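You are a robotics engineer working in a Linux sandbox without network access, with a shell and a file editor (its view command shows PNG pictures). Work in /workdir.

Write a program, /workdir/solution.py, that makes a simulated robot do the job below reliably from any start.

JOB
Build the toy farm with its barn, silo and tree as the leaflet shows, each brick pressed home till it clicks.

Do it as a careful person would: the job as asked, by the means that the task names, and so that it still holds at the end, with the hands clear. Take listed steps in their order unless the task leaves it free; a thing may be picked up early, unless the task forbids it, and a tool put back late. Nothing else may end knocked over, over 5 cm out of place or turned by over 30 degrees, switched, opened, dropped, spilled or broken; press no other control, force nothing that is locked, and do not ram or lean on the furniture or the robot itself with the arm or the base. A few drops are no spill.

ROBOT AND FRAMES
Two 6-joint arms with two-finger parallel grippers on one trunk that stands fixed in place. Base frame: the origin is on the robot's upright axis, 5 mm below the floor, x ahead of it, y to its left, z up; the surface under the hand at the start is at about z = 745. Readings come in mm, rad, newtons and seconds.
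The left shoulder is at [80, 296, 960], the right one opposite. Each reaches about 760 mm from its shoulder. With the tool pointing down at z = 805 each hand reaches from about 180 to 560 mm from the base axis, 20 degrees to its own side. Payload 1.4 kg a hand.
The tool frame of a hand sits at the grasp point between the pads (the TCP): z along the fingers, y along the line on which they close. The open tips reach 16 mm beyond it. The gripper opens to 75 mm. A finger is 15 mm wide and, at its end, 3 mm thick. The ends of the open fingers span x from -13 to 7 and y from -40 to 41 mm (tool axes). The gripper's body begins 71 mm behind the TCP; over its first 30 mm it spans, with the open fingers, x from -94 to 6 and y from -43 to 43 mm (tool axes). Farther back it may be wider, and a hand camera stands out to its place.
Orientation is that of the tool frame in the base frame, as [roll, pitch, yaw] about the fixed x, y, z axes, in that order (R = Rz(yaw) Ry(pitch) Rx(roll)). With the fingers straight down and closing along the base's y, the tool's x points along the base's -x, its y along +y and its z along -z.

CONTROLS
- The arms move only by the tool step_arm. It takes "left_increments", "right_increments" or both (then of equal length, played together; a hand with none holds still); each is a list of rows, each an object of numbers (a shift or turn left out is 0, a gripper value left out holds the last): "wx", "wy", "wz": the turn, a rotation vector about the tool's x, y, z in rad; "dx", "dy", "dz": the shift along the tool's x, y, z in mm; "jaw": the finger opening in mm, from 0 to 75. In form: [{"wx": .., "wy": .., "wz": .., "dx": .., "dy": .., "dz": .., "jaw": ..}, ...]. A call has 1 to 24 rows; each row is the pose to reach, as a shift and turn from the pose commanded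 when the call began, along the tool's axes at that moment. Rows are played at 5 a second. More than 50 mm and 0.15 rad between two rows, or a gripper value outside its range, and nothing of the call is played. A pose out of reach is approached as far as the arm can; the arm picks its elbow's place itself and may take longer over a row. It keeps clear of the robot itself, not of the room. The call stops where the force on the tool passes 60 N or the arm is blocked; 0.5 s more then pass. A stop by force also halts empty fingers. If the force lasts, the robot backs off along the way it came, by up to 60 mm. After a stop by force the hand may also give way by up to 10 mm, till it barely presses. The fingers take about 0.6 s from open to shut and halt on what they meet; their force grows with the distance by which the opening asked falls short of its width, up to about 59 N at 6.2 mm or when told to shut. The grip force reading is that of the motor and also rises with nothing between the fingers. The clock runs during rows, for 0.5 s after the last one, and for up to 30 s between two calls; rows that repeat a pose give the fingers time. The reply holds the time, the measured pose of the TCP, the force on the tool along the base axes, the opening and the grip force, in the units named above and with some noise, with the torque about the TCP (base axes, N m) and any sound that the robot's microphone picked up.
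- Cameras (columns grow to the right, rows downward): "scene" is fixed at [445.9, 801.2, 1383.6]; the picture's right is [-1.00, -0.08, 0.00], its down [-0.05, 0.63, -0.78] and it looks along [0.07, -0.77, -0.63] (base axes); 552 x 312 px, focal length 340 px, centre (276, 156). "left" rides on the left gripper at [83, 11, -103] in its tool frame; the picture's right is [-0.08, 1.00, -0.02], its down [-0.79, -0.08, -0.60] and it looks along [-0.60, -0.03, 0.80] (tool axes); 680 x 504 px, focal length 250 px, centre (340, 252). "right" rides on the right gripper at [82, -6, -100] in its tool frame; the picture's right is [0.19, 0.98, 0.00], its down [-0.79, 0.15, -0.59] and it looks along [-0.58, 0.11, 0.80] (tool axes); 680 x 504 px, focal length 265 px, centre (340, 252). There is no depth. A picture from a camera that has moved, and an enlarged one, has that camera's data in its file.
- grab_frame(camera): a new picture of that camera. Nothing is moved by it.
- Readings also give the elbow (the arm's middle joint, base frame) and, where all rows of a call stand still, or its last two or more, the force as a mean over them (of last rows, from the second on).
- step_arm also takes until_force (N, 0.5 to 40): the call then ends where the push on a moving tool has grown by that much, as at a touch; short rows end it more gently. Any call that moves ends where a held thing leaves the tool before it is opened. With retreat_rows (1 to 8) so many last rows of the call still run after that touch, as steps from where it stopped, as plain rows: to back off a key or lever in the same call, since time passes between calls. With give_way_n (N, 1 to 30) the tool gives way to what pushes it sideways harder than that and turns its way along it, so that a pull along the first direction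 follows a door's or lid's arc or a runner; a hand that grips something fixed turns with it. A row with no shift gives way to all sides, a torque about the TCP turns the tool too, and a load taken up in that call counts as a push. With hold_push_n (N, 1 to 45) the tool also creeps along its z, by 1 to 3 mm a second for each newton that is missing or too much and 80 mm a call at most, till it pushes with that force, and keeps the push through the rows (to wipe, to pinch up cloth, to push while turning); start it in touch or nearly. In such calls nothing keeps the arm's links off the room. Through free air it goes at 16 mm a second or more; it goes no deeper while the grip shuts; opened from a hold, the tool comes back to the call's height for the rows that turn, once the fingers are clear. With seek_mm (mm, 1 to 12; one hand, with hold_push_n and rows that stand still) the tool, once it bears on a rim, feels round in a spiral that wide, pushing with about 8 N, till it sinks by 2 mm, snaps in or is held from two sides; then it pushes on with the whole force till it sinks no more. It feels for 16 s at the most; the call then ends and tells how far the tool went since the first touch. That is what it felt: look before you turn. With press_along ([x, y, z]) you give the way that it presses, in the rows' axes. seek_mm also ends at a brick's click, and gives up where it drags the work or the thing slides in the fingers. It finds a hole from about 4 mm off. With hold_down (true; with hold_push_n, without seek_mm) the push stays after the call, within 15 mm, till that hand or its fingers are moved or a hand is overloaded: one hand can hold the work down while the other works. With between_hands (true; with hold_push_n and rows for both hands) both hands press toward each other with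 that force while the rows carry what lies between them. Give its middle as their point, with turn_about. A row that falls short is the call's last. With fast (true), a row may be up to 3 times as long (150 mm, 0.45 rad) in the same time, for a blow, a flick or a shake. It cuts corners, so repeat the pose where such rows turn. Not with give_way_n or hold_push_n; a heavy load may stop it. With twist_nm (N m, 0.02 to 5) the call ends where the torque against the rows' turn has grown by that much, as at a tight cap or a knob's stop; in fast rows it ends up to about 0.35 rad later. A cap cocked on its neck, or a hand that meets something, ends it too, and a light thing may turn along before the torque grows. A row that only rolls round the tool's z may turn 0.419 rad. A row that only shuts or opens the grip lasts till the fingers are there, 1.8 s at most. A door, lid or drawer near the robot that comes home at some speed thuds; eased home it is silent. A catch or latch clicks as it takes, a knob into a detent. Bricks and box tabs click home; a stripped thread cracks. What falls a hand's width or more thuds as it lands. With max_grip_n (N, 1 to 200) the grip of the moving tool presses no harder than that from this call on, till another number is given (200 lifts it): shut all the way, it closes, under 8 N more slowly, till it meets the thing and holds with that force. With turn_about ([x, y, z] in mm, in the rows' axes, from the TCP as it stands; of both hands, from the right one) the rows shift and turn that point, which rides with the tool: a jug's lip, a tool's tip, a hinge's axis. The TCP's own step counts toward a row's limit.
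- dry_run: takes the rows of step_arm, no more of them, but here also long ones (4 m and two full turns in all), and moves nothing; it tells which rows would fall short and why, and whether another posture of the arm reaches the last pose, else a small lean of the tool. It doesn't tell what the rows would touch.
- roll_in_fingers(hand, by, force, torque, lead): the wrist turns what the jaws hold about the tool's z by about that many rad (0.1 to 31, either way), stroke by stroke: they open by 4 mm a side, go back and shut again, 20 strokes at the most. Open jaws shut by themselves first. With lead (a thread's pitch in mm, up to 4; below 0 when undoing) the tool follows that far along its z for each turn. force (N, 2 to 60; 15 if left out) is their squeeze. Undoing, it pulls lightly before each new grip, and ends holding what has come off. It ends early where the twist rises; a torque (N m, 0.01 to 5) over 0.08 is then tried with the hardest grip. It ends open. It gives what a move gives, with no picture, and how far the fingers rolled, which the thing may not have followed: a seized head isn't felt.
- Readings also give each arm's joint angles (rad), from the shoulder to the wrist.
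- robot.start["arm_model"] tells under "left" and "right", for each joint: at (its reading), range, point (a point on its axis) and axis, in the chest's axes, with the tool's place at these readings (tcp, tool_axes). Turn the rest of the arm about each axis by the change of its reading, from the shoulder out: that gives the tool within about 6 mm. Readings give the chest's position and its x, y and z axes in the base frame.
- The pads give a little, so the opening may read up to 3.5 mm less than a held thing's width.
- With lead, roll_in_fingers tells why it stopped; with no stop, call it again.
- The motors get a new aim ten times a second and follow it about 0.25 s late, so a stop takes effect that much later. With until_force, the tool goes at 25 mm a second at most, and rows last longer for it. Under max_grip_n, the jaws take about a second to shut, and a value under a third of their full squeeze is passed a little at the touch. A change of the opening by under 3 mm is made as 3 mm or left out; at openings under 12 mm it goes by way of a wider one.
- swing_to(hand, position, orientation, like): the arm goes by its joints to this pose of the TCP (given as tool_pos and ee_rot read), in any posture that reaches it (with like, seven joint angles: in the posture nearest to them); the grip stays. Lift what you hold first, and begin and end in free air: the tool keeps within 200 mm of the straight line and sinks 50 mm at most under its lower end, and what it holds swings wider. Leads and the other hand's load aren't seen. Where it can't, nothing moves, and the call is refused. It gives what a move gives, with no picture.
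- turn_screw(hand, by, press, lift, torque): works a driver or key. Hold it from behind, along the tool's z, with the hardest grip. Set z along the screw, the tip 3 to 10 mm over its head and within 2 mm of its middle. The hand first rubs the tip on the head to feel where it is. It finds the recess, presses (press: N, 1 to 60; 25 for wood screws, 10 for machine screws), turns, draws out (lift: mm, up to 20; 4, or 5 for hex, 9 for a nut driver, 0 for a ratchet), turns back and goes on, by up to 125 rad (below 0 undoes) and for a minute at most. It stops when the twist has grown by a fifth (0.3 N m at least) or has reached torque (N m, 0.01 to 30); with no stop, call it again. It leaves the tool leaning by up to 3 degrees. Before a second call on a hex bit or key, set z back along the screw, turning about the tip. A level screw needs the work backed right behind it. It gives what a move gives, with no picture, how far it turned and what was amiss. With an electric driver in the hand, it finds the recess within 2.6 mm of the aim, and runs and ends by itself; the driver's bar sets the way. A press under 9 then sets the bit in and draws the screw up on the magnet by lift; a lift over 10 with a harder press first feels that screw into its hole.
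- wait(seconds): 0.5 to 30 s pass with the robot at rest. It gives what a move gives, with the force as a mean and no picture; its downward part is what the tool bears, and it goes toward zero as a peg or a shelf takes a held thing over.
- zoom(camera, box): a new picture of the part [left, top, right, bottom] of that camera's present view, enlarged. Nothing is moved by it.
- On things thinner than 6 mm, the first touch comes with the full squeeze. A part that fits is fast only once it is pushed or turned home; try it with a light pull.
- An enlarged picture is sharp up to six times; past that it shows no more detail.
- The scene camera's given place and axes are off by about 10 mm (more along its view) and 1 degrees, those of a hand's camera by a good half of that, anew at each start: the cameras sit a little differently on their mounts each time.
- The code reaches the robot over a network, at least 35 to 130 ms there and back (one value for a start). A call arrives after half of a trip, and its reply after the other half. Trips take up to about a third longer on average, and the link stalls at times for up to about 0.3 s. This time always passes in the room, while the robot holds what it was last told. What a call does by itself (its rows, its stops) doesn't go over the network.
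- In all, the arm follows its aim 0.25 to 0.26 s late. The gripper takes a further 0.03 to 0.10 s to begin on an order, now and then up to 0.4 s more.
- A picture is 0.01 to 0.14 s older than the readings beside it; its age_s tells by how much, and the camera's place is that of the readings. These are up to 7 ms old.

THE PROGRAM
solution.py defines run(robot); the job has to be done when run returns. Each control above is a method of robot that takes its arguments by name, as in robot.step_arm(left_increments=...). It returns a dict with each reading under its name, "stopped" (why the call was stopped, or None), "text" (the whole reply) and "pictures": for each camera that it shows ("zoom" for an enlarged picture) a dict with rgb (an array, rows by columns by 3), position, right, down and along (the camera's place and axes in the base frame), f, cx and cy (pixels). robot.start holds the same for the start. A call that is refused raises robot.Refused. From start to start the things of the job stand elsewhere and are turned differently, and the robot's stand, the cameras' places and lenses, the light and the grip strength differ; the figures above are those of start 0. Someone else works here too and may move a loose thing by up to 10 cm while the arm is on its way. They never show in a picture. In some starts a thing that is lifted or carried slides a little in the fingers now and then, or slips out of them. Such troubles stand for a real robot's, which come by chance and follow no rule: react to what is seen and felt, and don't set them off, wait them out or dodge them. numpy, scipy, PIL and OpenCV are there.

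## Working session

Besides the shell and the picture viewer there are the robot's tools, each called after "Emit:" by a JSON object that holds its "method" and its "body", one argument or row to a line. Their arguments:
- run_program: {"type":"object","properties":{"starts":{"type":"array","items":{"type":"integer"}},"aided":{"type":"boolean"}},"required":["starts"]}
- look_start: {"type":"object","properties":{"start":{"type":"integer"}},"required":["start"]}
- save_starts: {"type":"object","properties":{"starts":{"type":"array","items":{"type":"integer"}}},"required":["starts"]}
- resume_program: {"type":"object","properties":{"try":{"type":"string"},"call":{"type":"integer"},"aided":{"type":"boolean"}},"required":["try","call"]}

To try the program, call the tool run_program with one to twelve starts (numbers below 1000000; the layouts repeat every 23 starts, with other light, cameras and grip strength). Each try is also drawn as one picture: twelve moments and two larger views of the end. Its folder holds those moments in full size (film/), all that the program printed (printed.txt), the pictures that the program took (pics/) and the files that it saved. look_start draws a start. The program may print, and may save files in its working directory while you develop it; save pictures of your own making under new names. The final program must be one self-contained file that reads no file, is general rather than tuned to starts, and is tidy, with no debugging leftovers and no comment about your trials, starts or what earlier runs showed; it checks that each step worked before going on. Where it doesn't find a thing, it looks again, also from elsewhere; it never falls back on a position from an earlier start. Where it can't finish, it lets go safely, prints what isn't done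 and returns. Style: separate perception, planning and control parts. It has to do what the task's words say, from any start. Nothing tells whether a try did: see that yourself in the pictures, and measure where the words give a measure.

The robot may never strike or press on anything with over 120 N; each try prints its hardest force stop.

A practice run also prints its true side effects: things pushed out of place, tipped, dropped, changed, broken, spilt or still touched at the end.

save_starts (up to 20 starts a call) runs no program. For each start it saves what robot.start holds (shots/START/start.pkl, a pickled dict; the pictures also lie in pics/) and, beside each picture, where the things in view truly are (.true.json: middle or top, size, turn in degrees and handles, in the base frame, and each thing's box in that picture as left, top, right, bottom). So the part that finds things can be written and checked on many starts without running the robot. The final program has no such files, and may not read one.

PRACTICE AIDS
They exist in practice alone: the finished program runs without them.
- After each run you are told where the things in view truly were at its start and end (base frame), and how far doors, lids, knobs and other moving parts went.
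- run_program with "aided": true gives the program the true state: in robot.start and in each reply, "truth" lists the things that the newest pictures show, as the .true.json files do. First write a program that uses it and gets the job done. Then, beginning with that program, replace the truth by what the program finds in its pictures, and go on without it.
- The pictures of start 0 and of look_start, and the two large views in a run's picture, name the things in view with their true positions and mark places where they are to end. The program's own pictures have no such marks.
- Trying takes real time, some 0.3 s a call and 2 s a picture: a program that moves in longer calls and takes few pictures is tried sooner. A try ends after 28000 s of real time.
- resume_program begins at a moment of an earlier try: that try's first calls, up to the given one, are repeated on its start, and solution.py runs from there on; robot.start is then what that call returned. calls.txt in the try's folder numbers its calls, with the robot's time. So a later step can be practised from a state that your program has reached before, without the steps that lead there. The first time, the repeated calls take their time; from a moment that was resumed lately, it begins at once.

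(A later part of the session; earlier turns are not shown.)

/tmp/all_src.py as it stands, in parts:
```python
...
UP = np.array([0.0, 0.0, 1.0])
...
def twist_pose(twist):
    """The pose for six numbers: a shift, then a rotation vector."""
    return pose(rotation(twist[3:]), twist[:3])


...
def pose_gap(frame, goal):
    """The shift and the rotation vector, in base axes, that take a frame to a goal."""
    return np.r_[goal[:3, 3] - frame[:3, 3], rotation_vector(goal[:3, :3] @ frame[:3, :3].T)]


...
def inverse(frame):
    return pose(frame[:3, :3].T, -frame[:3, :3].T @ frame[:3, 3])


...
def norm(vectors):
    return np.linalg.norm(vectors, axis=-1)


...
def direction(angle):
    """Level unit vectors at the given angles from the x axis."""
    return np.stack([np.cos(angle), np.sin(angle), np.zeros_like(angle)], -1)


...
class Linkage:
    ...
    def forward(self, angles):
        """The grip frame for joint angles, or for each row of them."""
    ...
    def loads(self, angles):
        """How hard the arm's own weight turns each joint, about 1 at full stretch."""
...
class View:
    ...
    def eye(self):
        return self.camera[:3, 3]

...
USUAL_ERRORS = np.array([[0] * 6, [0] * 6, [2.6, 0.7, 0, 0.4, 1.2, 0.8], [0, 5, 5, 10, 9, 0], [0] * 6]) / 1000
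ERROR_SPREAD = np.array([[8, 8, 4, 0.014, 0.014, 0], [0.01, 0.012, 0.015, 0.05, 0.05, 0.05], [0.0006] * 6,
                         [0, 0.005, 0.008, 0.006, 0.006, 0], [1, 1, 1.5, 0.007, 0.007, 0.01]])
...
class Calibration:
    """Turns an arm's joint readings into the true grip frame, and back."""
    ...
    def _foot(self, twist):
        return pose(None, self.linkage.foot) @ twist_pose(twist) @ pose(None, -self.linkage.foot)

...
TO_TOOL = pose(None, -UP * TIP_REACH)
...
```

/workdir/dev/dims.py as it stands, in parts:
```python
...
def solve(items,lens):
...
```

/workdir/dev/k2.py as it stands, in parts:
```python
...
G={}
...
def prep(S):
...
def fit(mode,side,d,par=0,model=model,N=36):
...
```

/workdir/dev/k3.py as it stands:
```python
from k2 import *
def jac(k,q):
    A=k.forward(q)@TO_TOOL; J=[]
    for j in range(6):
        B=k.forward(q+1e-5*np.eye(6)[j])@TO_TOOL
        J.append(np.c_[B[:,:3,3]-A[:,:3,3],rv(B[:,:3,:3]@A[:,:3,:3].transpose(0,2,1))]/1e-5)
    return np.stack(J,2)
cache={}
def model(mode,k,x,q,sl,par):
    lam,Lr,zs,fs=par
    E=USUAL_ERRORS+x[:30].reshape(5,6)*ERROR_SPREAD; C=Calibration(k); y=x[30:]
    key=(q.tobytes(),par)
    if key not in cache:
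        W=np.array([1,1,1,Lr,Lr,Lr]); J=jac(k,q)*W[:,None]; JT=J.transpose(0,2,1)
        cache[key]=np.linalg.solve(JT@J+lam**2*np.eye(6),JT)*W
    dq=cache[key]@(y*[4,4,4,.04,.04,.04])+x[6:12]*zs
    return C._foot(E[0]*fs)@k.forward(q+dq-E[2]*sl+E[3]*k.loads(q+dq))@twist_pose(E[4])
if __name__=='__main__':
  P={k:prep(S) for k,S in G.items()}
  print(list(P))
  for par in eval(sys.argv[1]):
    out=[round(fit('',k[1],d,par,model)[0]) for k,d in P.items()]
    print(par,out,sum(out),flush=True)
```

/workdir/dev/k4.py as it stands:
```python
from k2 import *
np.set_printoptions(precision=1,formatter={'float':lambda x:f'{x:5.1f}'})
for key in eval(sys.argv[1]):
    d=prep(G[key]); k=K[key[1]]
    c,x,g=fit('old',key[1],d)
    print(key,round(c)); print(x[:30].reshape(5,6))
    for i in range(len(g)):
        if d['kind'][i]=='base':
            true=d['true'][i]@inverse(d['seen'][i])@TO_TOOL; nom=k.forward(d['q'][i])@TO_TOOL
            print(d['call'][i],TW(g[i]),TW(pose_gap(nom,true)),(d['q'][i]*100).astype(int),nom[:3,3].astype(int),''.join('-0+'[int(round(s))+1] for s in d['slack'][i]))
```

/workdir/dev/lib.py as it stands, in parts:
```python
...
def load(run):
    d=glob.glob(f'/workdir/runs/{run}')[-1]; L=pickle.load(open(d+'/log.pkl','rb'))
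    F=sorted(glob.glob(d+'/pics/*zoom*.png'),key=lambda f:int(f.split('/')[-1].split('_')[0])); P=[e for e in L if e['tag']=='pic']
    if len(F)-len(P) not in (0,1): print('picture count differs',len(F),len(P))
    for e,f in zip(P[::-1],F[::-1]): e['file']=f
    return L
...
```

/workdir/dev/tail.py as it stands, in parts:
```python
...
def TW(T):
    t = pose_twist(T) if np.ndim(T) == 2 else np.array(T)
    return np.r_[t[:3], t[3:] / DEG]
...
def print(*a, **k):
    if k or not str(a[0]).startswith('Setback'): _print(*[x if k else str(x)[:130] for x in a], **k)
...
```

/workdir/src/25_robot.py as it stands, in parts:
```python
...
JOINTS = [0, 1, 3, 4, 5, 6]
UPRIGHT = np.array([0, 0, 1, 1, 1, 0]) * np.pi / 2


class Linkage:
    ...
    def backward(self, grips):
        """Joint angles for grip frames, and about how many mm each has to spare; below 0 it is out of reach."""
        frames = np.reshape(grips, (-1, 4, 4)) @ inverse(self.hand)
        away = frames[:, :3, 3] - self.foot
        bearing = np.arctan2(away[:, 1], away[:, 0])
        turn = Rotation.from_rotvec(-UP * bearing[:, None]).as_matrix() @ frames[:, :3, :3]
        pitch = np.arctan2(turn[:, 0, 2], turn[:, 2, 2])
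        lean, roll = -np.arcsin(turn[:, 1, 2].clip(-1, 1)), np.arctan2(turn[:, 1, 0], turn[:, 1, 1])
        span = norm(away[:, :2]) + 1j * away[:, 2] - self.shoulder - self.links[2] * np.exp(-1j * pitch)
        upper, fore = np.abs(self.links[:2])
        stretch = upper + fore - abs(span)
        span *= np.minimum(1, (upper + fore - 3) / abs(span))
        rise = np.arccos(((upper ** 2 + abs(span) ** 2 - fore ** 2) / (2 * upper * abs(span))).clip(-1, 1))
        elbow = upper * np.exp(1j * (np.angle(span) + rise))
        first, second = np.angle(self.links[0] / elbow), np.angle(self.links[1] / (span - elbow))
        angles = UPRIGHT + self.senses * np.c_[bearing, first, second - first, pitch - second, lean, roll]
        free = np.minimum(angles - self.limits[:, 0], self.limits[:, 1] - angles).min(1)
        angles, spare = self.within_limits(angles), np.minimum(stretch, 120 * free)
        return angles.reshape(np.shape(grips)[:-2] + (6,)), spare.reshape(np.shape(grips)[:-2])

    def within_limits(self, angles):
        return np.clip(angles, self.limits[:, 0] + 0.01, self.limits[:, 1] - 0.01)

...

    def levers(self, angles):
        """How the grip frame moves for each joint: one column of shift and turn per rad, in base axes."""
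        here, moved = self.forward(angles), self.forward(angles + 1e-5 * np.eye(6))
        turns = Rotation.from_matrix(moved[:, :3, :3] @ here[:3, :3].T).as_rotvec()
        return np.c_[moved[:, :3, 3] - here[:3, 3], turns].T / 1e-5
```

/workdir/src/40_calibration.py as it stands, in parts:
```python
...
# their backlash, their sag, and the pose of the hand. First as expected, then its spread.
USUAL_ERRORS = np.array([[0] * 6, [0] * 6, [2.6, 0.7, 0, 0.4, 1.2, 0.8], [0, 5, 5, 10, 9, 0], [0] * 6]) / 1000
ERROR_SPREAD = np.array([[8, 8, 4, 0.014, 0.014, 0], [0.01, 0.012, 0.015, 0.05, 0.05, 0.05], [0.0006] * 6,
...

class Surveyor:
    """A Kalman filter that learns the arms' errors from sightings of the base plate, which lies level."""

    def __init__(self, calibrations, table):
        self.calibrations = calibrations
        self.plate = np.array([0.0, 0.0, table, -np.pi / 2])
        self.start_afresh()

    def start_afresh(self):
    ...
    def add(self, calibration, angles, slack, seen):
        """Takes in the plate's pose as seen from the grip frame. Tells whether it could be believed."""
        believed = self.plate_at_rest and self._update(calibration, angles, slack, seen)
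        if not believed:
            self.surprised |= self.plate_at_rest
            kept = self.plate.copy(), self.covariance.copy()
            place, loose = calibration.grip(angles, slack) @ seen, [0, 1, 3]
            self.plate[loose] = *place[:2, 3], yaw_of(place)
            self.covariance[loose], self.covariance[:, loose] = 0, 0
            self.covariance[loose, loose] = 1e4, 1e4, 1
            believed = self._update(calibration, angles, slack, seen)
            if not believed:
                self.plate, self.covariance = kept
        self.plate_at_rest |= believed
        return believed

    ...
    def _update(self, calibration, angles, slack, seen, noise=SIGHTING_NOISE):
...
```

Emit:
{"method": "run_program", "body": {
  "starts": [63,51,67,66],
  "aided": true
}}

```text
start 63: the program ran to its end; ended at 270 s after 237 calls; force stops 0; side effects: none; picture: runs/020_start63/film.png
truly, at the start (base frame, mm): beige base plate middle [542.0, 104.0, 748.0], turned -72.0 degrees; red two-by-three brick middle [443.0, -148.0, 754.0], turned -29.0 degrees; red two-by-three brick middle [457.0, -351.0, 754.0], turned -128.0 degrees; yellow two-by-two brick middle [615.0, 234.0, 754.0], turned 151.0 degrees; red two-by-three brick middle [402.0, -253.0, 754.0], turned 93.0 degrees; red two-by-three brick middle [630.0, -52.0, 754.0], turned -20.0 degrees; white three-by-six building plate middle [405.0, 318.0, 748.0], turned -17.0 degrees; red two-by-three brick middle [649.0, -278.0, 754.0], turned -149.0 degrees; grey two-by-three sloped brick middle [430.0, -4.0, 754.0], turned 51.0 degrees; grey two-by-three sloped brick middle [659.0, 10.0, 754.0], turned -16.0 degrees; grey two-by-three sloped brick middle [478.0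, -241.0, 754.0], turned -11.0 degrees; grey two-by-three sloped brick middle [700.0, 454.0, 754.0], turned -8.0 degrees; white two-by-three building tile middle [378.0, 488.0, 746.0], turned -129.0 degrees; blue round brick middle [407.0, 385.0, 754.0], turned -4.0 degrees; white round brick middle [497.0, 375.0, 754.0], turned 40.0 degrees; blue round brick middle [605.0, 527.0, 754.0], turned 68.0 degrees
truly, at the end (base frame, mm): beige base plate middle [542.0, 104.0, 748.0], turned -72.0 degrees; red two-by-three brick middle [443.0, -148.0, 754.0], turned -29.0 degrees; red two-by-three brick middle [457.0, -351.0, 754.0], turned -128.0 degrees; yellow two-by-two brick middle [615.0, 234.0, 754.0], turned 151.0 degrees; red two-by-three brick middle [402.0, -253.0, 754.0], turned 93.0 degrees; red two-by-three brick middle [630.0, -52.0, 754.0], turned -20.0 degrees; white three-by-six building plate middle [405.0, 318.0, 748.0], turned -17.0 degrees; red two-by-three brick middle [649.0, -278.0, 754.0], turned -149.0 degrees; grey two-by-three sloped brick middle [430.0, -4.0, 754.0], turned 51.0 degrees; grey two-by-three sloped brick middle [659.0, 10.0, 754.0], turned -16.0 degrees; grey two-by-three sloped brick middle [478.0, -241.0, 754.0], turned -11.0 degrees; grey two-by-three sloped brick middle [700.0, 454.0, 754.0], turned -8.0 degrees; white two-by-three building tile middle [378.0, 488.0, 746.0], turned -129.0 degrees; blue round brick middle [407.0, 385.0, 754.0], turned -4.0 degrees; white round brick middle [497.0, 375.0, 754.0], turned 40.0 degrees; blue round brick middle [605.0, 527.0, 754.0], turned 68.0 degrees

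start 51: the program ran to its end; ended at 295 s after 238 calls; force stops 0; side effects: none; picture: runs/020_start51/film.png
truly, at the start (base frame, mm): beige base plate middle [475.0, -15.0, 755.0], turned -157.0 degrees; red two-by-three brick middle [582.0, 280.0, 761.0], turned -117.0 degrees; red two-by-three brick middle [619.0, -82.0, 761.0], turned 163.0 degrees; yellow two-by-two brick middle [434.0, -356.0, 761.0], turned -68.0 degrees; red two-by-three brick middle [530.0, -498.0, 761.0], turned 136.0 degrees; red two-by-three brick middle [515.0, 140.0, 761.0], turned -142.0 degrees; white three-by-six building plate middle [723.0, 291.0, 755.0], turned -91.0 degrees; red two-by-three brick middle [425.0, 407.0, 761.0], turned -120.0 degrees; grey two-by-three sloped brick middle [671.0, -491.0, 761.0], turned 178.0 degrees; grey two-by-three sloped brick middle [667.0, -292.0, 761.0], turned 90.0 degrees; grey two-by-three sloped brick middle [432.0, -255.0, 761.0], turned 91.0 degrees; grey two-by-three sloped brick middle [606.0, -371.0, 761.0], turned 17.0 degrees; white two-by-three building tile middle [403.0, 231.0, 753.0], turned 72.0 degrees; blue round brick middle [637.0, -160.0, 761.0], turned -173.0 degrees; white round brick middle [398.0, 141.0, 761.0], turned 179.0 degrees; blue round brick middle [489.0, -189.0, 761.0], turned 73.0 degrees
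truly, at the end (base frame, mm): beige base plate middle [475.0, -15.0, 755.0], turned -157.0 degrees; red two-by-three brick middle [582.0, 280.0, 761.0], turned -117.0 degrees; red two-by-three brick middle [619.0, -82.0, 761.0], turned 163.0 degrees; yellow two-by-two brick middle [434.0, -356.0, 761.0], turned -68.0 degrees; red two-by-three brick middle [530.0, -498.0, 761.0], turned 136.0 degrees; red two-by-three brick middle [515.0, 140.0, 761.0], turned -142.0 degrees; white three-by-six building plate middle [723.0, 291.0, 755.0], turned -91.0 degrees; red two-by-three brick middle [425.0, 407.0, 761.0], turned -120.0 degrees; grey two-by-three sloped brick middle [671.0, -491.0, 761.0], turned 178.0 degrees; grey two-by-three sloped brick middle [667.0, -292.0, 761.0], turned 90.0 degrees; grey two-by-three sloped brick middle [432.0, -255.0, 761.0], turned 91.0 degrees; grey two-by-three sloped brick middle [606.0, -371.0, 761.0], turned 17.0 degrees; white two-by-three building tile middle [403.0, 231.0, 753.0], turned 72.0 degrees; blue round brick middle [637.0, -160.0, 761.0], turned -173.0 degrees; white round brick middle [398.0, 141.0, 761.0], turned 179.0 degrees; blue round brick middle [489.0, -189.0, 761.0], turned 73.0 degrees

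start 67: the program ran to its end; ended at 287 s after 236 calls; force stops 0; side effects: none; picture: runs/020_start67/film.png
truly, at the start (base frame, mm): beige base plate middle [409.0, -100.0, 745.0], turned 124.0 degrees; red two-by-three brick middle [331.0, -432.0, 751.0], turned 139.0 degrees; red two-by-three brick middle [532.0, -529.0, 751.0], turned -75.0 degrees; yellow two-by-two brick middle [448.0, 388.0, 751.0], turned -18.0 degrees; red two-by-three brick middle [319.0, 122.0, 751.0], turned -23.0 degrees; red two-by-three brick middle [379.0, 235.0, 751.0], turned -18.0 degrees; white three-by-six building plate middle [551.0, 396.0, 745.0], turned -161.0 degrees; red two-by-three brick middle [583.0, 327.0, 751.0], turned -161.0 degrees; grey two-by-three sloped brick middle [501.0, 184.0, 751.0], turned -60.0 degrees; grey two-by-three sloped brick middle [472.0, -389.0, 751.0], turned -163.0 degrees; grey two-by-three sloped brick middle [594.0, -83.0, 751.0], turned -160.0 degrees; grey two-by-three sloped brick middle [400.0, -454.0, 751.0], turned -19.0 degrees; white two-by-three building tile middle [330.0, 305.0, 743.0], turned -128.0 degrees; blue round brick middle [497.0, -292.0, 751.0], turned -102.0 degrees; white round brick middle [409.0, -271.0, 751.0], turned -123.0 degrees; blue round brick middle [307.0, -214.0, 751.0], turned 104.0 degrees
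truly, at the end (base frame, mm): beige base plate middle [470.0, -120.0, 745.0], turned 123.0 degrees; red two-by-three brick middle [331.0, -432.0, 751.0], turned 139.0 degrees; red two-by-three brick middle [532.0, -529.0, 751.0], turned -75.0 degrees; yellow two-by-two brick middle [448.0, 388.0, 751.0], turned -18.0 degrees; red two-by-three brick middle [319.0, 122.0, 751.0], turned -23.0 degrees; red two-by-three brick middle [379.0, 235.0, 751.0], turned -18.0 degrees; white three-by-six building plate middle [551.0, 396.0, 745.0], turned -161.0 degrees; red two-by-three brick middle [583.0, 327.0, 751.0], turned -161.0 degrees; grey two-by-three sloped brick middle [501.0, 184.0, 751.0], turned -60.0 degrees; grey two-by-three sloped brick middle [472.0, -389.0, 751.0], turned -163.0 degrees; grey two-by-three sloped brick middle [594.0, -83.0, 751.0], turned -160.0 degrees; grey two-by-three sloped brick middle [400.0, -454.0, 751.0], turned -19.0 degrees; white two-by-three building tile middle [330.0, 305.0, 743.0], turned -128.0 degrees; blue round brick middle [497.0, -292.0, 751.0], turned -102.0 degrees; white round brick middle [409.0, -271.0, 751.0], turned -123.0 degrees; blue round brick middle [307.0, -214.0, 751.0], turned 104.0 degrees

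start 66: the program ran to its end; ended at 264 s after 236 calls; force stops 0; side effects: none; picture: runs/020_start66/film.png
truly, at the start (base frame, mm): beige base plate middle [454.0, 151.0, 749.0], turned 9.0 degrees; red two-by-three brick middle [405.0, 602.0, 755.0], turned -136.0 degrees; red two-by-three brick middle [627.0, 172.0, 755.0], turned -27.0 degrees; yellow two-by-two brick middle [446.0, -338.0, 755.0], turned -76.0 degrees; red two-by-three brick middle [605.0, 347.0, 755.0], turned -177.0 degrees; red two-by-three brick middle [429.0, 457.0, 755.0], turned 2.0 degrees; white three-by-six building plate middle [760.0, 457.0, 749.0], turned -39.0 degrees; red two-by-three brick middle [378.0, -96.0, 755.0], turned -34.0 degrees; grey two-by-three sloped brick middle [455.0, 32.0, 755.0], turned -55.0 degrees; grey two-by-three sloped brick middle [571.0, 498.0, 755.0], turned 67.0 degrees; grey two-by-three sloped brick middle [373.0, -164.0, 755.0], turned 9.0 degrees; grey two-by-three sloped brick middle [557.0, -178.0, 755.0], turned -18.0 degrees; white two-by-three building tile middle [712.0, 278.0, 747.0], turned 6.0 degrees; blue round brick middle [451.0, -32.0, 755.0], turned 159.0 degrees; white round brick middle [743.0, 367.0, 755.0], turned 41.0 degrees; blue round brick middle [630.0, -45.0, 755.0], turned -78.0 degrees
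truly, at the end (base frame, mm): beige base plate middle [454.0, 151.0, 749.0], turned 9.0 degrees; red two-by-three brick middle [405.0, 602.0, 755.0], turned -136.0 degrees; red two-by-three brick middle [627.0, 172.0, 755.0], turned -27.0 degrees; red two-by-three brick middle [605.0, 347.0, 755.0], turned -177.0 degrees; red two-by-three brick middle [429.0, 457.0, 755.0], turned 2.0 degrees; white three-by-six building plate middle [760.0, 457.0, 749.0], turned -39.0 degrees; red two-by-three brick middle [378.0, -96.0, 755.0], turned -34.0 degrees; grey two-by-three sloped brick middle [455.0, 32.0, 755.0], turned -55.0 degrees; grey two-by-three sloped brick middle [571.0, 498.0, 755.0], turned 67.0 degrees; grey two-by-three sloped brick middle [373.0, -164.0, 755.0], turned 9.0 degrees; grey two-by-three sloped brick middle [557.0, -178.0, 755.0], turned -18.0 degrees; white two-by-three building tile middle [712.0, 278.0, 747.0], turned 6.0 degrees; blue round brick middle [451.0, -32.0, 755.0], turned 159.0 degrees; white round brick middle [743.0, 367.0, 755.0], turned 41.0 degrees; blue round brick middle [630.0, -45.0, 755.0], turned -78.0 degrees; white round brick middle [385.0, -46.0, 755.0], turned 102.0 degrees
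```

```bash
cd /workdir/dev && sed -i "s#runs/0\*#runs/020*#" k1.py && python k1.py && echo && python k2.py && python k3.py "[(1,300,.01,.5),(50,300,.01,.5),(50,1000,.01,.5),(80,1000,.01,.5)]" && python k4.py "[('63','left')]" | cut -c1-160
```

```text
('020_start51', 'left') 56 0; ('020_start51', 'right') 56 0; ('020_start63', 'left') 56 0; ('020_start63', 'right') 56 0; ('020_start66', 'left') 56 0; ('020_start66', 'right') 56 0; ('020_start67', 'left') 56 0; ('020_start67', 'right') 56 0; 
51 left 56 [609, 1281, 709, 1463, 706] [  1.1  -33.33  41.34 -49.84 -45.67  13.91] [  1.91 -30.85 -30.84 -30.84 -22.04  18.65]
51 right 56 [160, 233, 170, 216, 170] [ 9.43 -4.75 -8.23 -5.33 11.57 -7.57] [ 11.59  -7.86  -7.86  -7.86  23.39 -33.71]
63 left 56 [1384, 2220, 1469, 2434, 1472] [  6.14 -61.24  71.55 -75.05 -19.45  -2.62] [ 15.78 -35.74 -35.74 -35.75  -6.24 -56.07]
63 right 56 [175, 215, 196, 202, 196] [ 17.95 -10.31   3.51 -14.58  49.55   9.05] [17.9  -8.09 -8.08 -8.09 55.3  37.25]
66 left 56 [117, 244, 124, 262, 124] [-2.08 -9.07  0.73  0.7  -5.44  9.61] [-3.16 -9.22 -9.22 -9.22 -1.01 36.5 ]
66 right 56 [314, 716, 355, 648, 354] [ -0.05  -0.34 -26.69  13.69  40.44   9.91] [ 1.96  1.59  1.59  1.59 60.46 53.1 ]
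67 left 56 [238, 449, 242, 367, 243] [  0.9  -12.71   1.01  -2.8   -8.05  -1.75] [ 3.66 -7.95 -7.95 -7.95  5.8  -8.41]
67 right 56 [255, 870, 309, 1090, 307] [-32.55  -1.71 -12.8   21.54 -38.23   7.05] [-32.65  13.87  13.87  13.87 -27.86  32.62]
[('51', 'left'), ('51', 'right'), ('63', 'left'), ('63', 'right'), ('66', 'left'), ('66', 'right'), ('67', 'left'), ('67', 'right')]
(1, 300, 0.01, 0.5) [727, 171, 1497, 210, 127, 356, 240, 300] 3628
(50, 300, 0.01, 0.5) [701, 172, 1415, 209, 128, 366, 240, 306] 3537
(50, 1000, 0.01, 0.5) [664, 172, 1325, 210, 128, 357, 239, 297] 3392
(80, 1000, 0.01, 0.5) [687, 172, 1308, 210, 128, 360, 238, 301] 3404
('63', 'left') 1384
[[ -2.3  -0.4   0.7   0.1  -0.2  -0.0]
 [ -0.5  -3.0   2.4  -2.3  -0.2  -1.2]
 [ -1.1  -1.0  -0.1  -1.0  -0.8  -0.3]
 [  0.0   2.4  -0.8   0.1  -0.5  -0.0]
 [ -0.5  -0.4  -2.0  -0.0  -0.1   0.4]]
13 [ -1.1   0.3   1.6   0.0  -0.1   0.1] [  1.1 -11.8   0.9  -2.5  -4.1  -3.2] [ 66  83  78 132 156   1] [427  12 939] ++-+-+
15 [ -6.0  -3.8   3.2  -0.2  -0.2  -0.3] [  5.7  -8.0  -5.3  -2.5  -3.8  -3.0] [ 56 112  72 127 157  22] [452  39 822] -+--++
17 [ -1.3  -1.5   0.2   0.0  -0.1  -0.0] [  1.4  -4.7  -2.4  -1.7  -4.7  -3.2] [ 27  86 105 127 158  13] [458 183 867] --+-+-
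19 [  1.1   0.3  -1.7   0.2   0.2   0.0] [ -1.6  -6.2   1.5  -2.1  -4.8  -3.1] [ 40  80 122 106 157   0] [450 132 848] +-+---
21 [  0.0   0.6  -1.0   0.0   0.2   0.1] [ -0.5  -8.7  -1.3  -2.6  -4.5  -3.1] [ 50  91 108 117 157   0] [432  94 834] ++-+-+
23 [ -1.2  -0.9   1.4  -0.0  -0.1   0.1] [  2.7  -6.6  -2.9  -1.9  -4.6  -3.3] [ 32  81  94 141 157  -8] [452 172 917] ---++-
25 [ -1.5  -1.8  -0.7   0.1   0.1  -0.2] [  0.6  -2.7   1.7  -1.0  -5.0  -3.2] [ 21  81 112 108 158   8] [494 201 864] -++-++
27 [ -1.5   0.1   1.2   0.2  -0.1   0.0] [  1.6  -3.4   1.7  -0.4  -4.5  -3.3] [ 15  76  91 126 167  37] [514 230 939] ---+++
29 [ -4.4  -1.3   1.4   0.1  -0.0  -0.1] [  2.6  -2.2  -0.7  -0.7  -4.4  -3.2] [ 14 101  94 108 168  60] [535 224 816] -++-++
31 [ -4.4  -0.8   1.6   0.1  -0.0  -0.1] [  3.1  -2.3  -0.6  -0.9  -4.1  -3.0] [ 21  98  88 119 174  84] [532 194 848] +--+++
33 [ -0.1  -0.1  -0.0   0.0   0.1   0.1] [ -3.8  -7.9   3.3  -1.3  -3.2  -2.9] [ 47  86 100 108 199 102] [516 105 874] +-+-++
35 [  2.2  -0.0  -1.0   0.1   0.2  -0.0] [ -6.4 -10.0   5.5  -1.6  -3.7  -2.8] [ 62  75  97 112 189  73] [469  32 931] +--+--
37 [  1.8   0.1  -1.3   0.0   0.3  -0.0] [ -5.6 -11.6   5.0  -2.2  -4.0  -2.9] [ 70  71  99 116 174  50] [421   0 940] +-++--
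39 [  2.1   0.1  -0.6  -0.0   0.0   0.1] [ -3.8  -9.7   3.5  -1.8  -4.6  -3.3] [ 46  52 122 125 164  32] [412 119 961] --++--
41 [  2.1   0.6  -1.0   0.1   0.1   0.1] [ -4.3  -5.4   5.9  -0.5  -4.5  -3.3] [ 21  54 122 113 176  54] [480 217 954] -++-++
43 [  1.7   0.3   0.7  -0.0   0.0   0.1] [ -1.9  -5.9   1.0  -1.4  -4.5  -3.1] [ 31  67 100 140 169  74] [451 163 955] ++-+-+
45 [ -1.3  -1.7   1.6  -0.2  -0.1  -0.1] [  1.3  -5.8  -2.8  -2.2  -4.5  -3.0] [ 39  86  91 148 155 108] [437  99 904] ++-+-+
47 [ -6.1  -2.5   3.8  -0.1  -0.3  -0.3] [  5.8  -4.0  -4.2  -1.6  -4.4  -3.0] [ 24 104  72 146 157 132] [502 147 864] -+--++
49 [ -5.7  -1.2   3.7   0.1  -0.3  -0.1] [  5.9  -5.0  -3.4  -1.8  -3.7  -2.8] [ 29 101  70 147 176 141] [510 150 876] +--+++
51 [ -1.5  -0.9   2.4  -0.1  -0.1   0.0] [ -0.3 -12.5  -0.9  -2.5  -3.1  -3.0] [ 67  86  70 150 179 106] [417  11 943] +-+++-
53 [  0.7   0.9  -1.3   0.1   0.3   0.0] [ -4.6  -8.2   3.1  -2.1  -4.9  -3.3] [ 31  83 132 107 159 169] [460 126 809] --+--+
55 [  1.1   2.0  -0.7  -0.0   0.1   0.1] [ -5.4  -7.6   3.5  -1.9  -5.7  -3.3] [ 27  66 149 106 138 167] [429 118 850] --+---
57 [ -0.6   1.4  -0.3  -0.1   0.2   0.0] [ -3.1  -7.2   3.9  -1.3  -5.4  -3.3] [ 18  85 121 113 149 196] [505 161 828] -+-+++
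59 [ -1.8   0.9   0.5   0.0   0.1  -0.0] [ -0.3  -6.9   1.7  -1.9  -4.7  -3.0] [ 26  90 108 126 161 201] [502 144 835] ++-+++
61 [ -7.2  -0.8   3.8  -0.1  -0.3  -0.2] [  6.4  -3.9  -1.3  -0.9  -4.9  -3.0] [ 13 104  70 145 145 194] [550 174 875] -+-+--
63 [  3.3   0.7   0.3  -0.1  -0.2  -0.0] [ -5.5 -11.5   2.9  -2.8  -4.2  -2.9] [ 49  45 135 142 164 173] [372  95 953] +-+-+-
65 [  1.5   1.6   0.0  -0.1  -0.0   0.1] [ -5.2 -10.3   5.0  -2.1  -5.2  -3.4] [ 34  40 156 124 151 203] [398 127 925] --+--+
67 [  0.1   1.4   0.5  -0.0  -0.0   0.0] [ -4.4  -9.2   3.4  -2.2  -5.3  -3.2] [ 31  40 184  98 153 170] [361 149 854] -++-+-
69 [  0.8   0.5  -1.5   0.2   0.3  -0.0] [ -4.5  -7.5   7.1  -1.4  -4.5  -2.9] [ 53  78 111  87 171  33] [500  51 884] ++--+-
71 [ -8.4  -2.9   4.3  -0.0  -0.3  -0.2] [  9.8  -0.9  -6.7  -1.0  -4.5  -3.0] [ 16 115  62 136 157   0] [520 224 831] -+-+--
73 [  1.2  -0.5  -1.0  -0.1   0.1  -0.0] [ -0.8  -6.0   4.2  -1.5  -5.5  -2.9] [ 38  68 120 106 141 -47] [468 125 898] +-+---
75 [  0.2   0.5  -1.6   0.1   0.3   0.0] [ -1.9  -7.0   6.4  -1.7  -5.6  -3.0] [ 46  65 129  89 142 -29] [466  84 890] +-+-++
77 [  1.0   0.1  -0.4  -0.0  -0.0  -0.0] [ -1.5  -9.4   0.9  -2.6  -4.7  -3.0] [ 50  55 143 112 153 -27] [388 125 897] +-++++
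79 [  1.3   0.1  -0.4  -0.1  -0.0   0.1] [ -1.1  -9.2   3.4  -1.9  -5.4  -3.3] [ 40  41 144 117 143 -57] [396 157 943] --++--
81 [  1.4  -0.1   0.3  -0.2  -0.2   0.1] [ -1.1 -10.0   4.4  -2.3  -5.4  -3.0] [ 49  23 161 114 139 -58] [348 136 962] +-+---
83 [ -0.6   1.3  -0.4  -0.0   0.1   0.1] [ -0.9  -8.8   6.1  -1.8  -6.1  -3.1] [ 40  48 163  80 126 -71] [421 119 872] -++---
85 [  0.5   0.7  -0.4  -0.0   0.0   0.0] [ -2.0 -12.9  -0.7  -3.3  -3.9  -3.0] [  57   70  139  116  162 -110] [407 131 857] ++-++-
87 [  1.3   0.3  -0.7  -0.1   0.1   0.1] [ -1.1 -10.8   3.0  -2.4  -5.4  -3.3] [ 46  58 127 120 136 -82] [423 115 922] ---+-+
89 [ -0.1   0.0  -0.7   0.1   0.1  -0.1] [  0.6  -4.8   4.5  -0.9  -6.1  -3.0] [ 22  68 114 113 130 -72] [494 182 915] -+---+
91 [ -0.4  -0.2   0.2   0.1  -0.0  -0.0] [  3.2  -1.8   2.5  -0.3  -6.2  -3.0] [   5   66  101  139  126 -102] [486 261 955] ---+--
93 [  1.3  -0.3  -0.8  -0.1   0.1   0.0] [  0.8  -6.3   1.7  -1.9  -5.5  -3.0] [  25   69  122  129  143 -136] [463 214 890] +++-+-
95 [  1.5  -0.0  -0.4  -0.0  -0.0   0.1] [  0.9  -6.9   1.9  -1.6  -5.7  -3.2] [  20   60  125  135  139 -141] [449 231 920] --++--
97 [  0.3   0.2  -0.8   0.0   0.1   0.1] [  0.6  -7.2   2.0  -2.1  -5.1  -3.0] [  28   77  134  112  151 -153] [473 214 832] +++-+-
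99 [ -0.5   0.7  -0.3  -0.1   0.1   0.1] [  1.6 -10.3   0.6  -2.7  -5.1  -3.1] [  44   88  115  119  140 -145] [465 123 828] ++-+-+
101 [ -2.4  -0.6   0.6  -0.0   0.0  -0.1] [  2.8 -11.5  -0.3  -2.7  -4.6  -3.1] [  43   94  104  125  148 -158] [487 132 829] -+-++-
103 [ -1.4  -0.4  -0.6   0.1  -0.0  -0.0] [  1.2 -10.7   0.2  -2.4  -4.1  -3.2] [  38   90  108  125  167 -146] [497 186 847] --+-++
105 [  0.3  -0.7  -0.9  -0.1   0.1  -0.1] [ -0.0  -9.8   2.3  -2.6  -4.8  -2.9] [  42   76  128  119  150 -172] [463 153 846] +-+---
107 [  0.8   0.8  -0.3   0.0  -0.1   0.0] [ -1.9 -11.2   4.4  -1.8  -4.2  -3.2] [  30   51  147  117  176 -185] [466 247 916] --+-+-
109 [ -0.1   0.6   0.5  -0.1  -0.1   0.0] [  1.6  -8.5   1.8  -2.4  -5.9  -3.0] [  31   54  163  109  131 -165] [405 186 849] +++--+
111 [  1.9   0.7   0.2  -0.0  -0.1   0.2] [  1.2  -5.6   3.8  -1.2  -6.6  -3.2] [  17   33  142  135  117 -121] [399 213 977] ---+-+
113 [  0.0   0.5  -0.9   0.1   0.1  -0.0] [ -1.9 -12.1  -3.0  -3.5  -3.7  -2.9] [ 57  69 144 119 169 -80] [382 153 855] +++-++
115 [  0.4   0.1  -1.3   0.0   0.2   0.1] [ -3.0  -2.8   9.1   0.4  -6.0  -3.0] [ 16  64 122  83 133 -31] [542 192 923] -----+
117 [  1.8   0.7  -1.1   0.2  -0.0   0.2] [ -1.1  -3.5   4.7  -0.5  -5.6  -3.5] [ 13  45 135 115 147 -29] [445 245 951] --++++
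119 [ -7.5  -2.3   5.1  -0.1  -0.4  -0.2] [ 12.1   0.0  -2.5  -0.4  -5.5  -2.6] [ 15  96  62 141 128 -83] [537 209 920] ++-+--
121 [ -5.1  -0.8   1.8   0.0   0.1  -0.2] [  9.0  -3.0  -2.6  -1.7  -6.7  -2.4] [  16   88   92  152  109 -173] [485 190 888] +-++--
123 [ -0.5   0.2   1.1  -0.0  -0.1  -0.1] [  4.7  -6.1  -0.4  -2.0  -6.0  -2.8] [  20   75  103  152  124 -181] [469 202 912] +-+++-
```

```bash
cd /workdir/dev && cat > k5.py <<'E'
from k3 import *
def model(mode,k,x,q,sl,par):
    p,zs,fs,lim0=par
    E=USUAL_ERRORS+x[:30].reshape(5,6)*ERROR_SPREAD; C=Calibration(k); y=x[30:]
    key=q.tobytes()
    if key not in cache: cache[key]=np.linalg.inv(jac(k,q)),(k.forward(q)@TO_TOOL)[:,:3,3]
    Ji,p0=cache[key]; F=C._foot(E[0]*fs); z=x[6:12]*zs
    e=(F@k.forward(q+z)@TO_TOOL)[:,:3,3]-p0
    c=np.einsum('nij,nj->ni',Ji[:,:,:3],-(0.8+.2*y[0])*e+y[2:5]*3)
    s=np.minimum(1,lim0*np.exp(.3*y[1])/np.linalg.norm(c,p,axis=1))
    t=q+z+c*s[:,None]
    return F@k.forward(t-E[2]*sl+E[3]*k.loads(t))@twist_pose(E[4])
if __name__=='__main__':
  P={k:prep(S) for k,S in G.items()}
  for par in eval(sys.argv[1]):
    R=[fit('',k[1],d,par,model) for k,d in P.items()]; out=[round(r[0]) for r in R]
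    print(par,out,sum(out),flush=True)
  for r in R: x=r[1]; print(x[:6]*ERROR_SPREAD[0]*par[2]*[1,1,1,1000,1000,1000],x[6:12]*par[1]*1000,np.r_[.8+.2*x[30],par[3]*np.exp(.3*x[31]),x[32:35]*3])
E
python k5.py "[(2,.035,.5,.15),(np.inf,.035,0,.12),(np.inf,.035,.5,.12)]"
```

```text
(2, 0.035, 0.5, 0.15) [359, 177, 427, 188, 130, 325, 254, 278] 2138
(inf, 0.035, 0, 0.12) [670, 214, 533, 204, 174, 637, 453, 503] 3388
(inf, 0.035, 0.5, 0.12) [359, 177, 430, 188, 130, 325, 254, 277] 2140
[ -5.28   1.03  -3.09   7.65 -13.43   0.  ] [ -1.39  -0.51  -0.18 -87.86 -35.4   27.06] [  0.07   0.1  -10.21   4.82   5.86]
[-1.71  4.28 -0.04  0.24 -7.93 -0.  ] [ -2.15   1.36  -9.2   -7.91  19.72 -34.63] [ 0.11  0.12 -2.79  1.77 -0.48]
[ -3.05  -2.17  -3.79  -1.61 -11.47   0.  ] [ -7.31 -13.24   2.3  -95.55  -6.8  -59.15] [ -0.02   0.11 -18.58  -1.93   6.9 ]
[ 1.37 -0.32  0.26  1.16 -5.45  0.  ] [ 20.41  -5.31   0.5  -17.58  53.51  38.12] [ 0.04  0.12 -1.13 -0.55 -0.13]
[-3.34 -0.53  0.15 -1.   -9.24 -0.  ] [ -8.49   1.08  -9.86 -14.61  -3.06  38.4 ] [ 0.14  0.12 -2.37 -0.6  -0.13]
[  5.31  -2.43  -0.8    0.74 -21.29  -0.  ] [15.97  8.01  4.05 23.66 46.36 54.8 ] [0.07 0.09 5.13 1.67 1.67]
[  0.85  -0.75   0.16   2.89 -12.72  -0.  ] [ 2.63 -5.66 -3.43 -9.69 -5.24 -7.13] [ 0.12  0.12 -2.11  1.17 -1.85]
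[  7.79  -5.65  -3.33  -3.26 -16.48   0.  ] [ -9.88   5.23   3.92  51.8  -36.8   39.48] [0.04 0.06 5.74 1.42 2.3 ]/workdir/dev/k5.py:10: RuntimeWarning: divide by zero encountered in divide
  s=np.minimum(1,lim0*np.exp(.3*y[1])/np.linalg.norm(c,p,axis=1))
```

```bash
cd /workdir/dev && cat > k6.py <<'E'
from k3 import *
def model(mode,k,x,q,sl,par):
    kind,fs,ft,wr,lim0=par
    E=USUAL_ERRORS+x[:30].reshape(5,6)*ERROR_SPREAD; C=Calibration(k); y=x[30:]
    key=q.tobytes()
    if key not in cache: J=jac(k,q); cache[key]=J,np.linalg.inv(J)
    J,Ji=cache[key]; F=C._foot(E[0]*np.repeat([fs,ft],3)); z=E[1]
    tw=np.r_[y[1:4]*10,y[4:7]*wr]; lim=lim0*np.exp(.4*y[0])
    if kind=='norm':
        c=Ji@tw; c=c*np.minimum(1,lim/(np.abs(c).max(1)+1e-9))[:,None]
    if kind=='clip': c=(Ji@tw).clip(-lim,lim)
    if kind=='dls':
        W=np.array([1,1,1,1000,1000,1000]); A=J*W[:,None]; AT=A.transpose(0,2,1)
        c=np.linalg.solve(AT@A+lim**2*np.eye(6),AT)*W@tw
    if kind=='pos':
        A=J[:,:3]; AT=A.transpose(0,2,1); c=np.linalg.solve(AT@A+lim**2*np.eye(6),AT)@tw[:3]
    t=q+z+c
    return F@k.forward(t-E[2]*sl+E[3]*k.loads(t))@twist_pose(E[4])
if __name__=='__main__':
  P={k:prep(S) for k,S in G.items()}
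  for par in eval(sys.argv[1]):
    R=[fit('',k[1],d,par,model,37) for k,d in P.items()]; out=[round(r[0]) for r in R]
    print(par,out,sum(out),flush=True)
  for r in R: x=r[1]; print(x[:5]*ERROR_SPREAD[0,:5]*np.repeat([par[1],par[2]*1000],3)[:5],x[6:12]*ERROR_SPREAD[1]*1000,np.r_[par[4]*np.exp(.4*x[30]),x[31:34]*10,x[34:37]*par[3]*1000])
E
python k6.py "[('clip',.5,.7,0,.1),('dls',.5,.7,0,40),('pos',.5,.7,0,40),('norm',.5,.7,0,.1),('norm',0,.7,0,.1),('norm',0,0,.015,.1),('norm',0.5,.7,.015,.1)]"
```

```text
('clip', 0.5, 0.7, 0, 0.1) [616, 159, 1379, 174, 116, 305, 236, 224] 3209
('dls', 0.5, 0.7, 0, 40) [559, 162, 1187, 174, 117, 312, 236, 243] 2990
('pos', 0.5, 0.7, 0, 40) [588, 160, 1248, 170, 118, 317, 232, 266] 3099
('norm', 0.5, 0.7, 0, 0.1) [321, 159, 368, 174, 116, 304, 236, 239] 1917
('norm', 0, 0.7, 0, 0.1) [346, 160, 409, 175, 116, 310, 238, 243] 1997
('norm', 0, 0, 0.015, 0.1) [399, 178, 293, 180, 126, 434, 344, 343] 2297
('norm', 0.5, 0.7, 0.015, 0.1) [264, 158, 248, 170, 114, 301, 235, 250] 1740
[-2.44  0.41 -3.1   9.46 -6.17] [ -0.28  -1.55  -5.32 -79.67 -35.41  21.69] [  0.13 -12.38   6.1    6.64  -2.35  -9.74   6.42]
[ 1.    2.57  0.11  0.43 -8.51] [ -3.59   1.7   -6.73  -9.84  19.23 -33.65] [ 0.1  -6.15  3.83 -0.48 -0.21 -0.4   1.81]
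[-0.46 -2.37 -3.71  4.47  0.78] [ -8.28   3.54  -8.53 -79.6   -9.33 -58.9 ] [  0.15 -20.75  -2.04   9.34  -4.82 -16.9   -4.2 ]
[ 3.72  1.36  0.72  5.1  -8.98] [ 19.34  -4.4   -1.73 -22.7   52.46  38.67] [ 0.1  -4.2  -2.03 -0.9  -4.    2.18 -0.98]
[-0.08 -1.37  0.39 -0.66 -7.61] [ -7.75  -0.68  -7.69 -15.08  -3.06  39.81] [ 0.11 -5.42  0.31 -0.22 -0.64 -2.47  0.01]
[  4.6   -1.85  -0.9    3.03 -21.42] [15.09  9.14  3.74 22.06 45.49 56.51] [ 0.1   5.41  1.72  1.78 -2.52 -0.77 -0.8 ]
[  1.84  -1.95   0.96   1.61 -13.27] [  1.79  -4.76  -3.12 -12.55  -4.07  -6.93] [ 0.11 -3.76  2.47 -2.76  0.04  0.92 -1.04]
[  8.09  -5.56  -2.94  -2.89 -17.56] [ -8.93   6.38   3.65  50.66 -36.24  40.91] [0.06 5.52 1.28 1.81 0.03 1.36 0.18]
```

```bash
cd /workdir/dev && cat > k7.py <<'E'
from k3 import *
def model(mode,k,x,q,sl,par):
    p,at,tot,lim0=par
    E=USUAL_ERRORS+x[:30].reshape(5,6)*ERROR_SPREAD; C=Calibration(k); y=x[30:]
    z=E[1]; q1=q+z*at; key=q1.tobytes()
    if key not in cache: cache[key]=np.linalg.inv(jac(k,q1)),(k.forward(q1)@TO_TOOL)[:,:3,3]
    Ji,p0=cache[key]
    tw=np.c_[E[0,:3]*1.3+np.cross(E[0,3:],p0-k.foot),np.tile(E[0,3:],(len(q),1))]; lim=lim0*np.exp(.4*y[0])
    c=np.einsum('nij,nj->ni',Ji,tw)
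    if tot: c=c+z; z=0
    c=c*np.minimum(1,lim/(np.linalg.norm(c,p,axis=1)+1e-9))[:,None]
    t=q+z+c
    return k.forward(t-E[2]*sl+E[3]*k.loads(t))@twist_pose(E[4])
if __name__=='__main__':
  P={k:prep(S) for k,S in G.items()}
  for par in eval(sys.argv[1]):
    R=[fit('',k[1],d,par,model,31) for k,d in P.items()]; out=[round(r[0]) for r in R]; cache.clear()
    print(par,out,sum(out),[round(par[3]*np.exp(.4*r[1][30]),3) for r in R],flush=True)
  np.set_printoptions(precision=1)
  for r in R: x=r[1]; print(x[:5]*[10.4,10.4,5.2,14,14],x[6:12]*ERROR_SPREAD[1]*1000,x[12:30],TW(r[2].std(0)*[1,1,1,10,10,10]))
E
python k7.py "[(np.inf,0,1,.15),(2,0,0,.12),(np.inf,1,0,.1),(np.inf,0,0,.1)]"
```

```text
(inf, 0, 1, 0.15) [709, 160, 1512, 175, 116, 309, 238, 241] 3460 [np.float64(0.203), np.float64(0.15), np.float64(0.229), np.float64(0.15), np.float64(0.15), np.float64(0.15), np.float64(0.15), np.float64(0.15)]
(2, 0, 0, 0.12) [217, 160, 217, 175, 116, 309, 238, 234] 1666 [np.float64(0.199), np.float64(0.12), np.float64(0.196), np.float64(0.12), np.float64(0.141), np.float64(0.132), np.float64(0.12), np.float64(0.163)]
(inf, 1, 0, 0.1) [240, 159, 221, 175, 116, 309, 238, 236] 1694 [np.float64(0.158), np.float64(0.1), np.float64(0.152), np.float64(0.1), np.float64(0.108), np.float64(0.117), np.float64(0.1), np.float64(0.137)]
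(inf, 0, 0, 0.1) [218, 160, 207, 175, 116, 311, 238, 234] 1659 [np.float64(0.158), np.float64(0.1), np.float64(0.149), np.float64(0.1), np.float64(0.108), np.float64(0.118), np.float64(0.1), np.float64(0.138)]
[-15.2   6.4   2.    4.8 -18.5] [ -0.3   4.1  -0.9 -87.1 -33.9  24.3] [-1.  -0.4 -0.3 -0.4 -0.2  0.3 -0.   0.2  0.4 -0.4  0.3  0.   0.1 -0.1 -0.6 -0.1  0.5 -0. ] [0.5 0.6 0.3 0.8 0.7 1.1]
[-5.1  6.2 -0.5  0.8 -9. ] [ -3.1   2.4  -7.5  -9.2  19.8 -34.7] [-0.9 -0.4  0.  -0.7 -1.3 -0.7 -0.   0.   0.1 -0.4  0.5 -0.   0.1 -0.  -0.7 -0.2 -0.5 -0.1] [0.4 0.4 0.5 0.6 0.6 0.6]
[-21.5  -2.6   2.2  -1.5 -18.6] [ -4.5   7.   -4.9 -89.   -8.3 -60.7] [-1.1 -1.   0.2 -0.6 -0.7 -0.2 -0.   0.1 -0.1 -0.3  0.6 -0.   0.1  0.  -0.1  0.1 -0.2  0.2] [0.3 0.6 0.3 0.7 0.6 1.2]
[-0.6 -0.3  0.1  1.6 -6.3] [ 18.7  -4.   -1.9 -17.6  53.4  38.7] [-1.  -0.4  0.  -0.7 -1.1 -0.9 -0.   0.2  0.1 -0.6  0.2  0.   0.2  0.1 -0.5 -0.  -0.5  0.1] [0.4 0.5 0.5 0.5 0.6 0.6]
[ -5.6  -0.9   0.   -1.5 -10.5] [ -7.4   0.5  -6.5 -17.5  -2.9  39.8] [-0.1 -0.2 -0.1 -0.6 -0.5 -0.3 -0.   0.1 -0.4 -0.   0.3  0.   0.3 -0.2 -0.2  0.6 -0.1 -0.1] [0.3 0.5 0.2 0.5 0.5 0.6]
[  8.5   1.7  -0.1   0.3 -21. ] [11.2  6.7  3.7 25.5 46.7 56.6] [-0.1 -0.3 -0.4 -0.3 -0.7 -0.5 -0.   0.2  0.1 -0.6  0.2 -0.  -0.  -0.  -0.3  0.5 -1.   0.2] [0.6 0.6 0.8 0.9 0.8 0.6]
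[ -1.8   0.8  -1.8   1.4 -13. ] [  2.1  -3.6  -4.9 -10.9  -4.2  -7.6] [-0.7 -0.1  0.  -0.7 -0.8 -0.6 -0.   0.4 -0.3 -0.2  0.5 -0.   0.1 -0.  -0.7 -0.4 -0.2  0.1] [1.3 0.6 0.4 0.7 0.6 0.6]
[ 13.2  -3.1  -1.6  -2.6 -17.9] [-11.7   8.1   0.7  54.6 -36.   40.9] [-1.2  0.1  0.2 -0.8 -0.9 -0.4 -0.   0.1 -0.3 -0.1  0.5  0.   0.2  0.2 -0.5 -0.3  0.3  0.1] [0.5 0.5 0.5 0.6 0.8 0.8]
```

```bash
cd /workdir && cat dev/ed.py && cp -r src src_bak_020 && python - <<'E'
import sys; sys.path.insert(0,'dev')
from ed import *
import re
f='src/25_robot.py'; s=open(f).read()
i=s.index('    def levers(self, angles):')
s=s[:i]+'''    def levers(self, angles, point=None):
        """How each joint shifts a point, by default the grip frame's, and turns it: a column per rad, in base axes."""
        change = (angles - UPRIGHT) * self.senses
        pitch = np.cumsum(change[..., 1:4], -1)
        outward, across = direction(change[..., :1]), direction(change[..., :1] + np.pi / 2)

        def in_space(places):
            return places.real[..., None] * outward + places.imag[..., None] * UP

        joints = self.foot + in_space(self.shoulder * (np.arange(6) > 0) + (np.exp(-1j * pitch) * self.links) @ LINKS_BEFORE)
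        ahead, lean = np.exp(-1j * pitch[..., 2:]), change[..., 4, None, None]
        axes = [UP + 0 * across, across, across, across, in_space(ahead), in_space(1j * ahead) * np.cos(lean) - across * np.sin(lean)]
        axes = np.concatenate(axes, -2) * self.senses[:, None]
        point = self.forward(angles)[..., None, :3, 3] if point is None else point
        return np.concatenate([np.cross(axes, point - joints), axes], -1).swapaxes(-1, -2)


'''
s=s.replace('''UPRIGHT = np.array([0, 0, 1, 1, 1, 0]) * np.pi / 2
''','''UPRIGHT = np.array([0, 0, 1, 1, 1, 0]) * np.pi / 2
LINKS_BEFORE = np.triu(np.ones((3, 6)), 2)
''')
s=s.replace('''        free = np.minimum(angles - self.limits[:, 0], self.limits[:, 1] - angles).min(1)
        angles, spare = self.within_limits(angles), np.minimum(stretch, 120 * free)
''','''        angles, spare = self.within_limits(angles), np.minimum(stretch, self.leeway(angles))
''')
s=s.replace('''    def within_limits(self''','''    def leeway(self, angles):
        """About how many mm the hand can move before a joint meets its limit."""
        return 120 * np.minimum(angles - self.limits[:, 0], self.limits[:, 1] - angles).min(-1)

    def within_limits(self''')
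open(f,'w').write(s)

f='src/40_calibration.py'; s=open(f).read()
i=s.index('USUAL_ERRORS ='); j=s.index('class Surveyor')
s=s[:i]+'''USUAL_ERRORS = np.array([[0, 0, 0, 0, -14, 0], [0, 3, -3, 0, 0, 0], [2.1, 0.5, 0, 0, 0.7, 0.5],
                         [0, 6, 5, 8, 11, 0], [0] * 6]) / 1000
ERROR_SPREAD = np.array([[12, 8, 3, 0.006, 0.008, 0], [0.012, 0.009, 0.009, 0.05, 0.05, 0.05], [0.0006] * 6,
                         [0, 0.004, 0.006, 0.006, 0.006, 0], [1, 1, 1.5, 0.007, 0.007, 0.01]])
# The foot's error shows as turns of the joints, which grow no larger than this as the arm stretches.
LARGEST_FOOT_TURN = 0.15
SIGHTING_NOISE = np.array([0.6] * 3 + [0.003] * 3)
HEIGHT_NOISE = np.array([np.inf, np.inf, 1.5, np.inf, np.inf, np.inf])


class Calibration:
    """Turns an arm's joint readings into the true grip frame, and back."""

    def __init__(self, linkage):
        self.linkage, self.errors = linkage, USUAL_ERRORS.copy()

    def _missed(self, angles, errors):
        """By how much the joints are turned beyond their readings, apart from backlash."""
        foot, zeros, _, sag, _ = errors
        turns = np.linalg.inv(self.linkage.levers(angles, self.linkage.foot)) @ foot
        turns = zeros + turns / np.maximum(1, np.abs(turns).max(-1, keepdims=True) / LARGEST_FOOT_TURN)
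        return turns + sag * self.linkage.loads(angles + turns)

    def grip(self, angles, slack=0.0, errors=None):
        """`slack` tells for each joint, from -1 to 1, which way it last turned."""
        errors = self.errors if errors is None else errors
        _, _, backlash, _, hand = errors
        return self.linkage.forward(angles + self._missed(angles, errors) - backlash * slack) @ twist_pose(hand)

    def reach(self, grips):
        """Rough readings for grip frames, and about how many mm of reach each has to spare."""
        true, spare = self.linkage.backward(grips @ inverse(twist_pose(self.errors[4])))
        angles = true - self.errors[1]
        return angles, np.minimum(spare, self.linkage.leeway(angles))

    def angles(self, grips, present=None, slack=None):
        """The readings for grip frames. From present readings, backlash is taken up too."""
        _, zeros, backlash, _, _ = self.errors
        angles = rough = self.reach(grips)[0]
        for _ in range(5):
            angles = rough + zeros - self._missed(angles, self.errors)
        if present is not None:
            wanted = ((angles - present + backlash * slack) / 0.001).clip(-1, 1) ** 3
            angles = angles + backlash * (slack * (1 - np.abs(wanted)) + wanted)
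        return angles

    def levers(self, angles):
        """How the true grip frame moves for each joint: a column of shift and turn per rad, in base axes."""
        here, *moved = self.grip(angles + 1e-5 * np.eye(7, 6, -1))
        return np.array([pose_gap(here, grip) for grip in moved]).T / 1e-5


'''+s[j:]
s=s.replace('''            believed = self._update(calibration, angles, slack, seen)
            if not''','''            believed = any(self._update(calibration, angles, slack, seen, doubt * SIGHTING_NOISE) for doubt in (1, 3))
            if not''')
open(f,'w').write(s)
E
grep -n "calibration.angles\|levers(" src/*.py; python - <<'E'
import pickle
s=pickle.load(open('/workdir/shots/0/start.pkl','rb')); print(s['arm_model']['left']['range'])
E
```

```text
def sub(f,a,b,n=1):
    f='/workdir/'+f; s=open(f).read(); assert a in s,(f,a); open(f,'w').write(s.replace(a,b) if n==0 else s.replace(a,b,n))
def between(f,a,b,new):
    f='/workdir/'+f; s=open(f).read(); i=s.index(a); j=s.index(b,i) if b else len(s); open(f,'w').write(s[:i]+new+s[j:])
src/25_robot.py:106:    def levers(self, angles, point=None):
src/40_calibration.py:26:        turns = np.linalg.inv(self.linkage.levers(angles, self.linkage.foot)) @ foot
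src/40_calibration.py:53:    def levers(self, angles):
src/50_control.py:86:        levers = np.vstack([self.linkage.levers(coarse), np.eye(6)]) / READING_NOISE[:, None]
src/50_control.py:147:        return self.calibration.angles(np.array(grips), self.angles, self.slack)[0]
src/50_control.py:163:        levers = self.linkage.levers(self.angles + self.calibration.errors[1])
src/50_control.py:209:        levers = self.linkage.levers(angles + self.calibration.errors[1])
src/50_control.py:220:        path = self.calibration.angles(np.array(grips), self.angles - self.flex, self.slack)[0]
src/60_planning.py:63:        angles, spare = arm.calibration.angles(frames)
src/60_planning.py:90:    start, end = arm.angles, arm.calibration.angles(goal)[0]
src/60_planning.py:100:        path = arm.calibration.angles(np.array(grips))[0]
src/60_planning.py:101:        ends = arm.calibration.angles(across)[0]
[[-2.58309, 3.01942], [-1.53589, 2.05949], [0.0, 0.0], [0.03491, 3.05433], [-1.53589, 1.53589], [0.03491, 3.10669], [-2.05949, 2.05949]]
```

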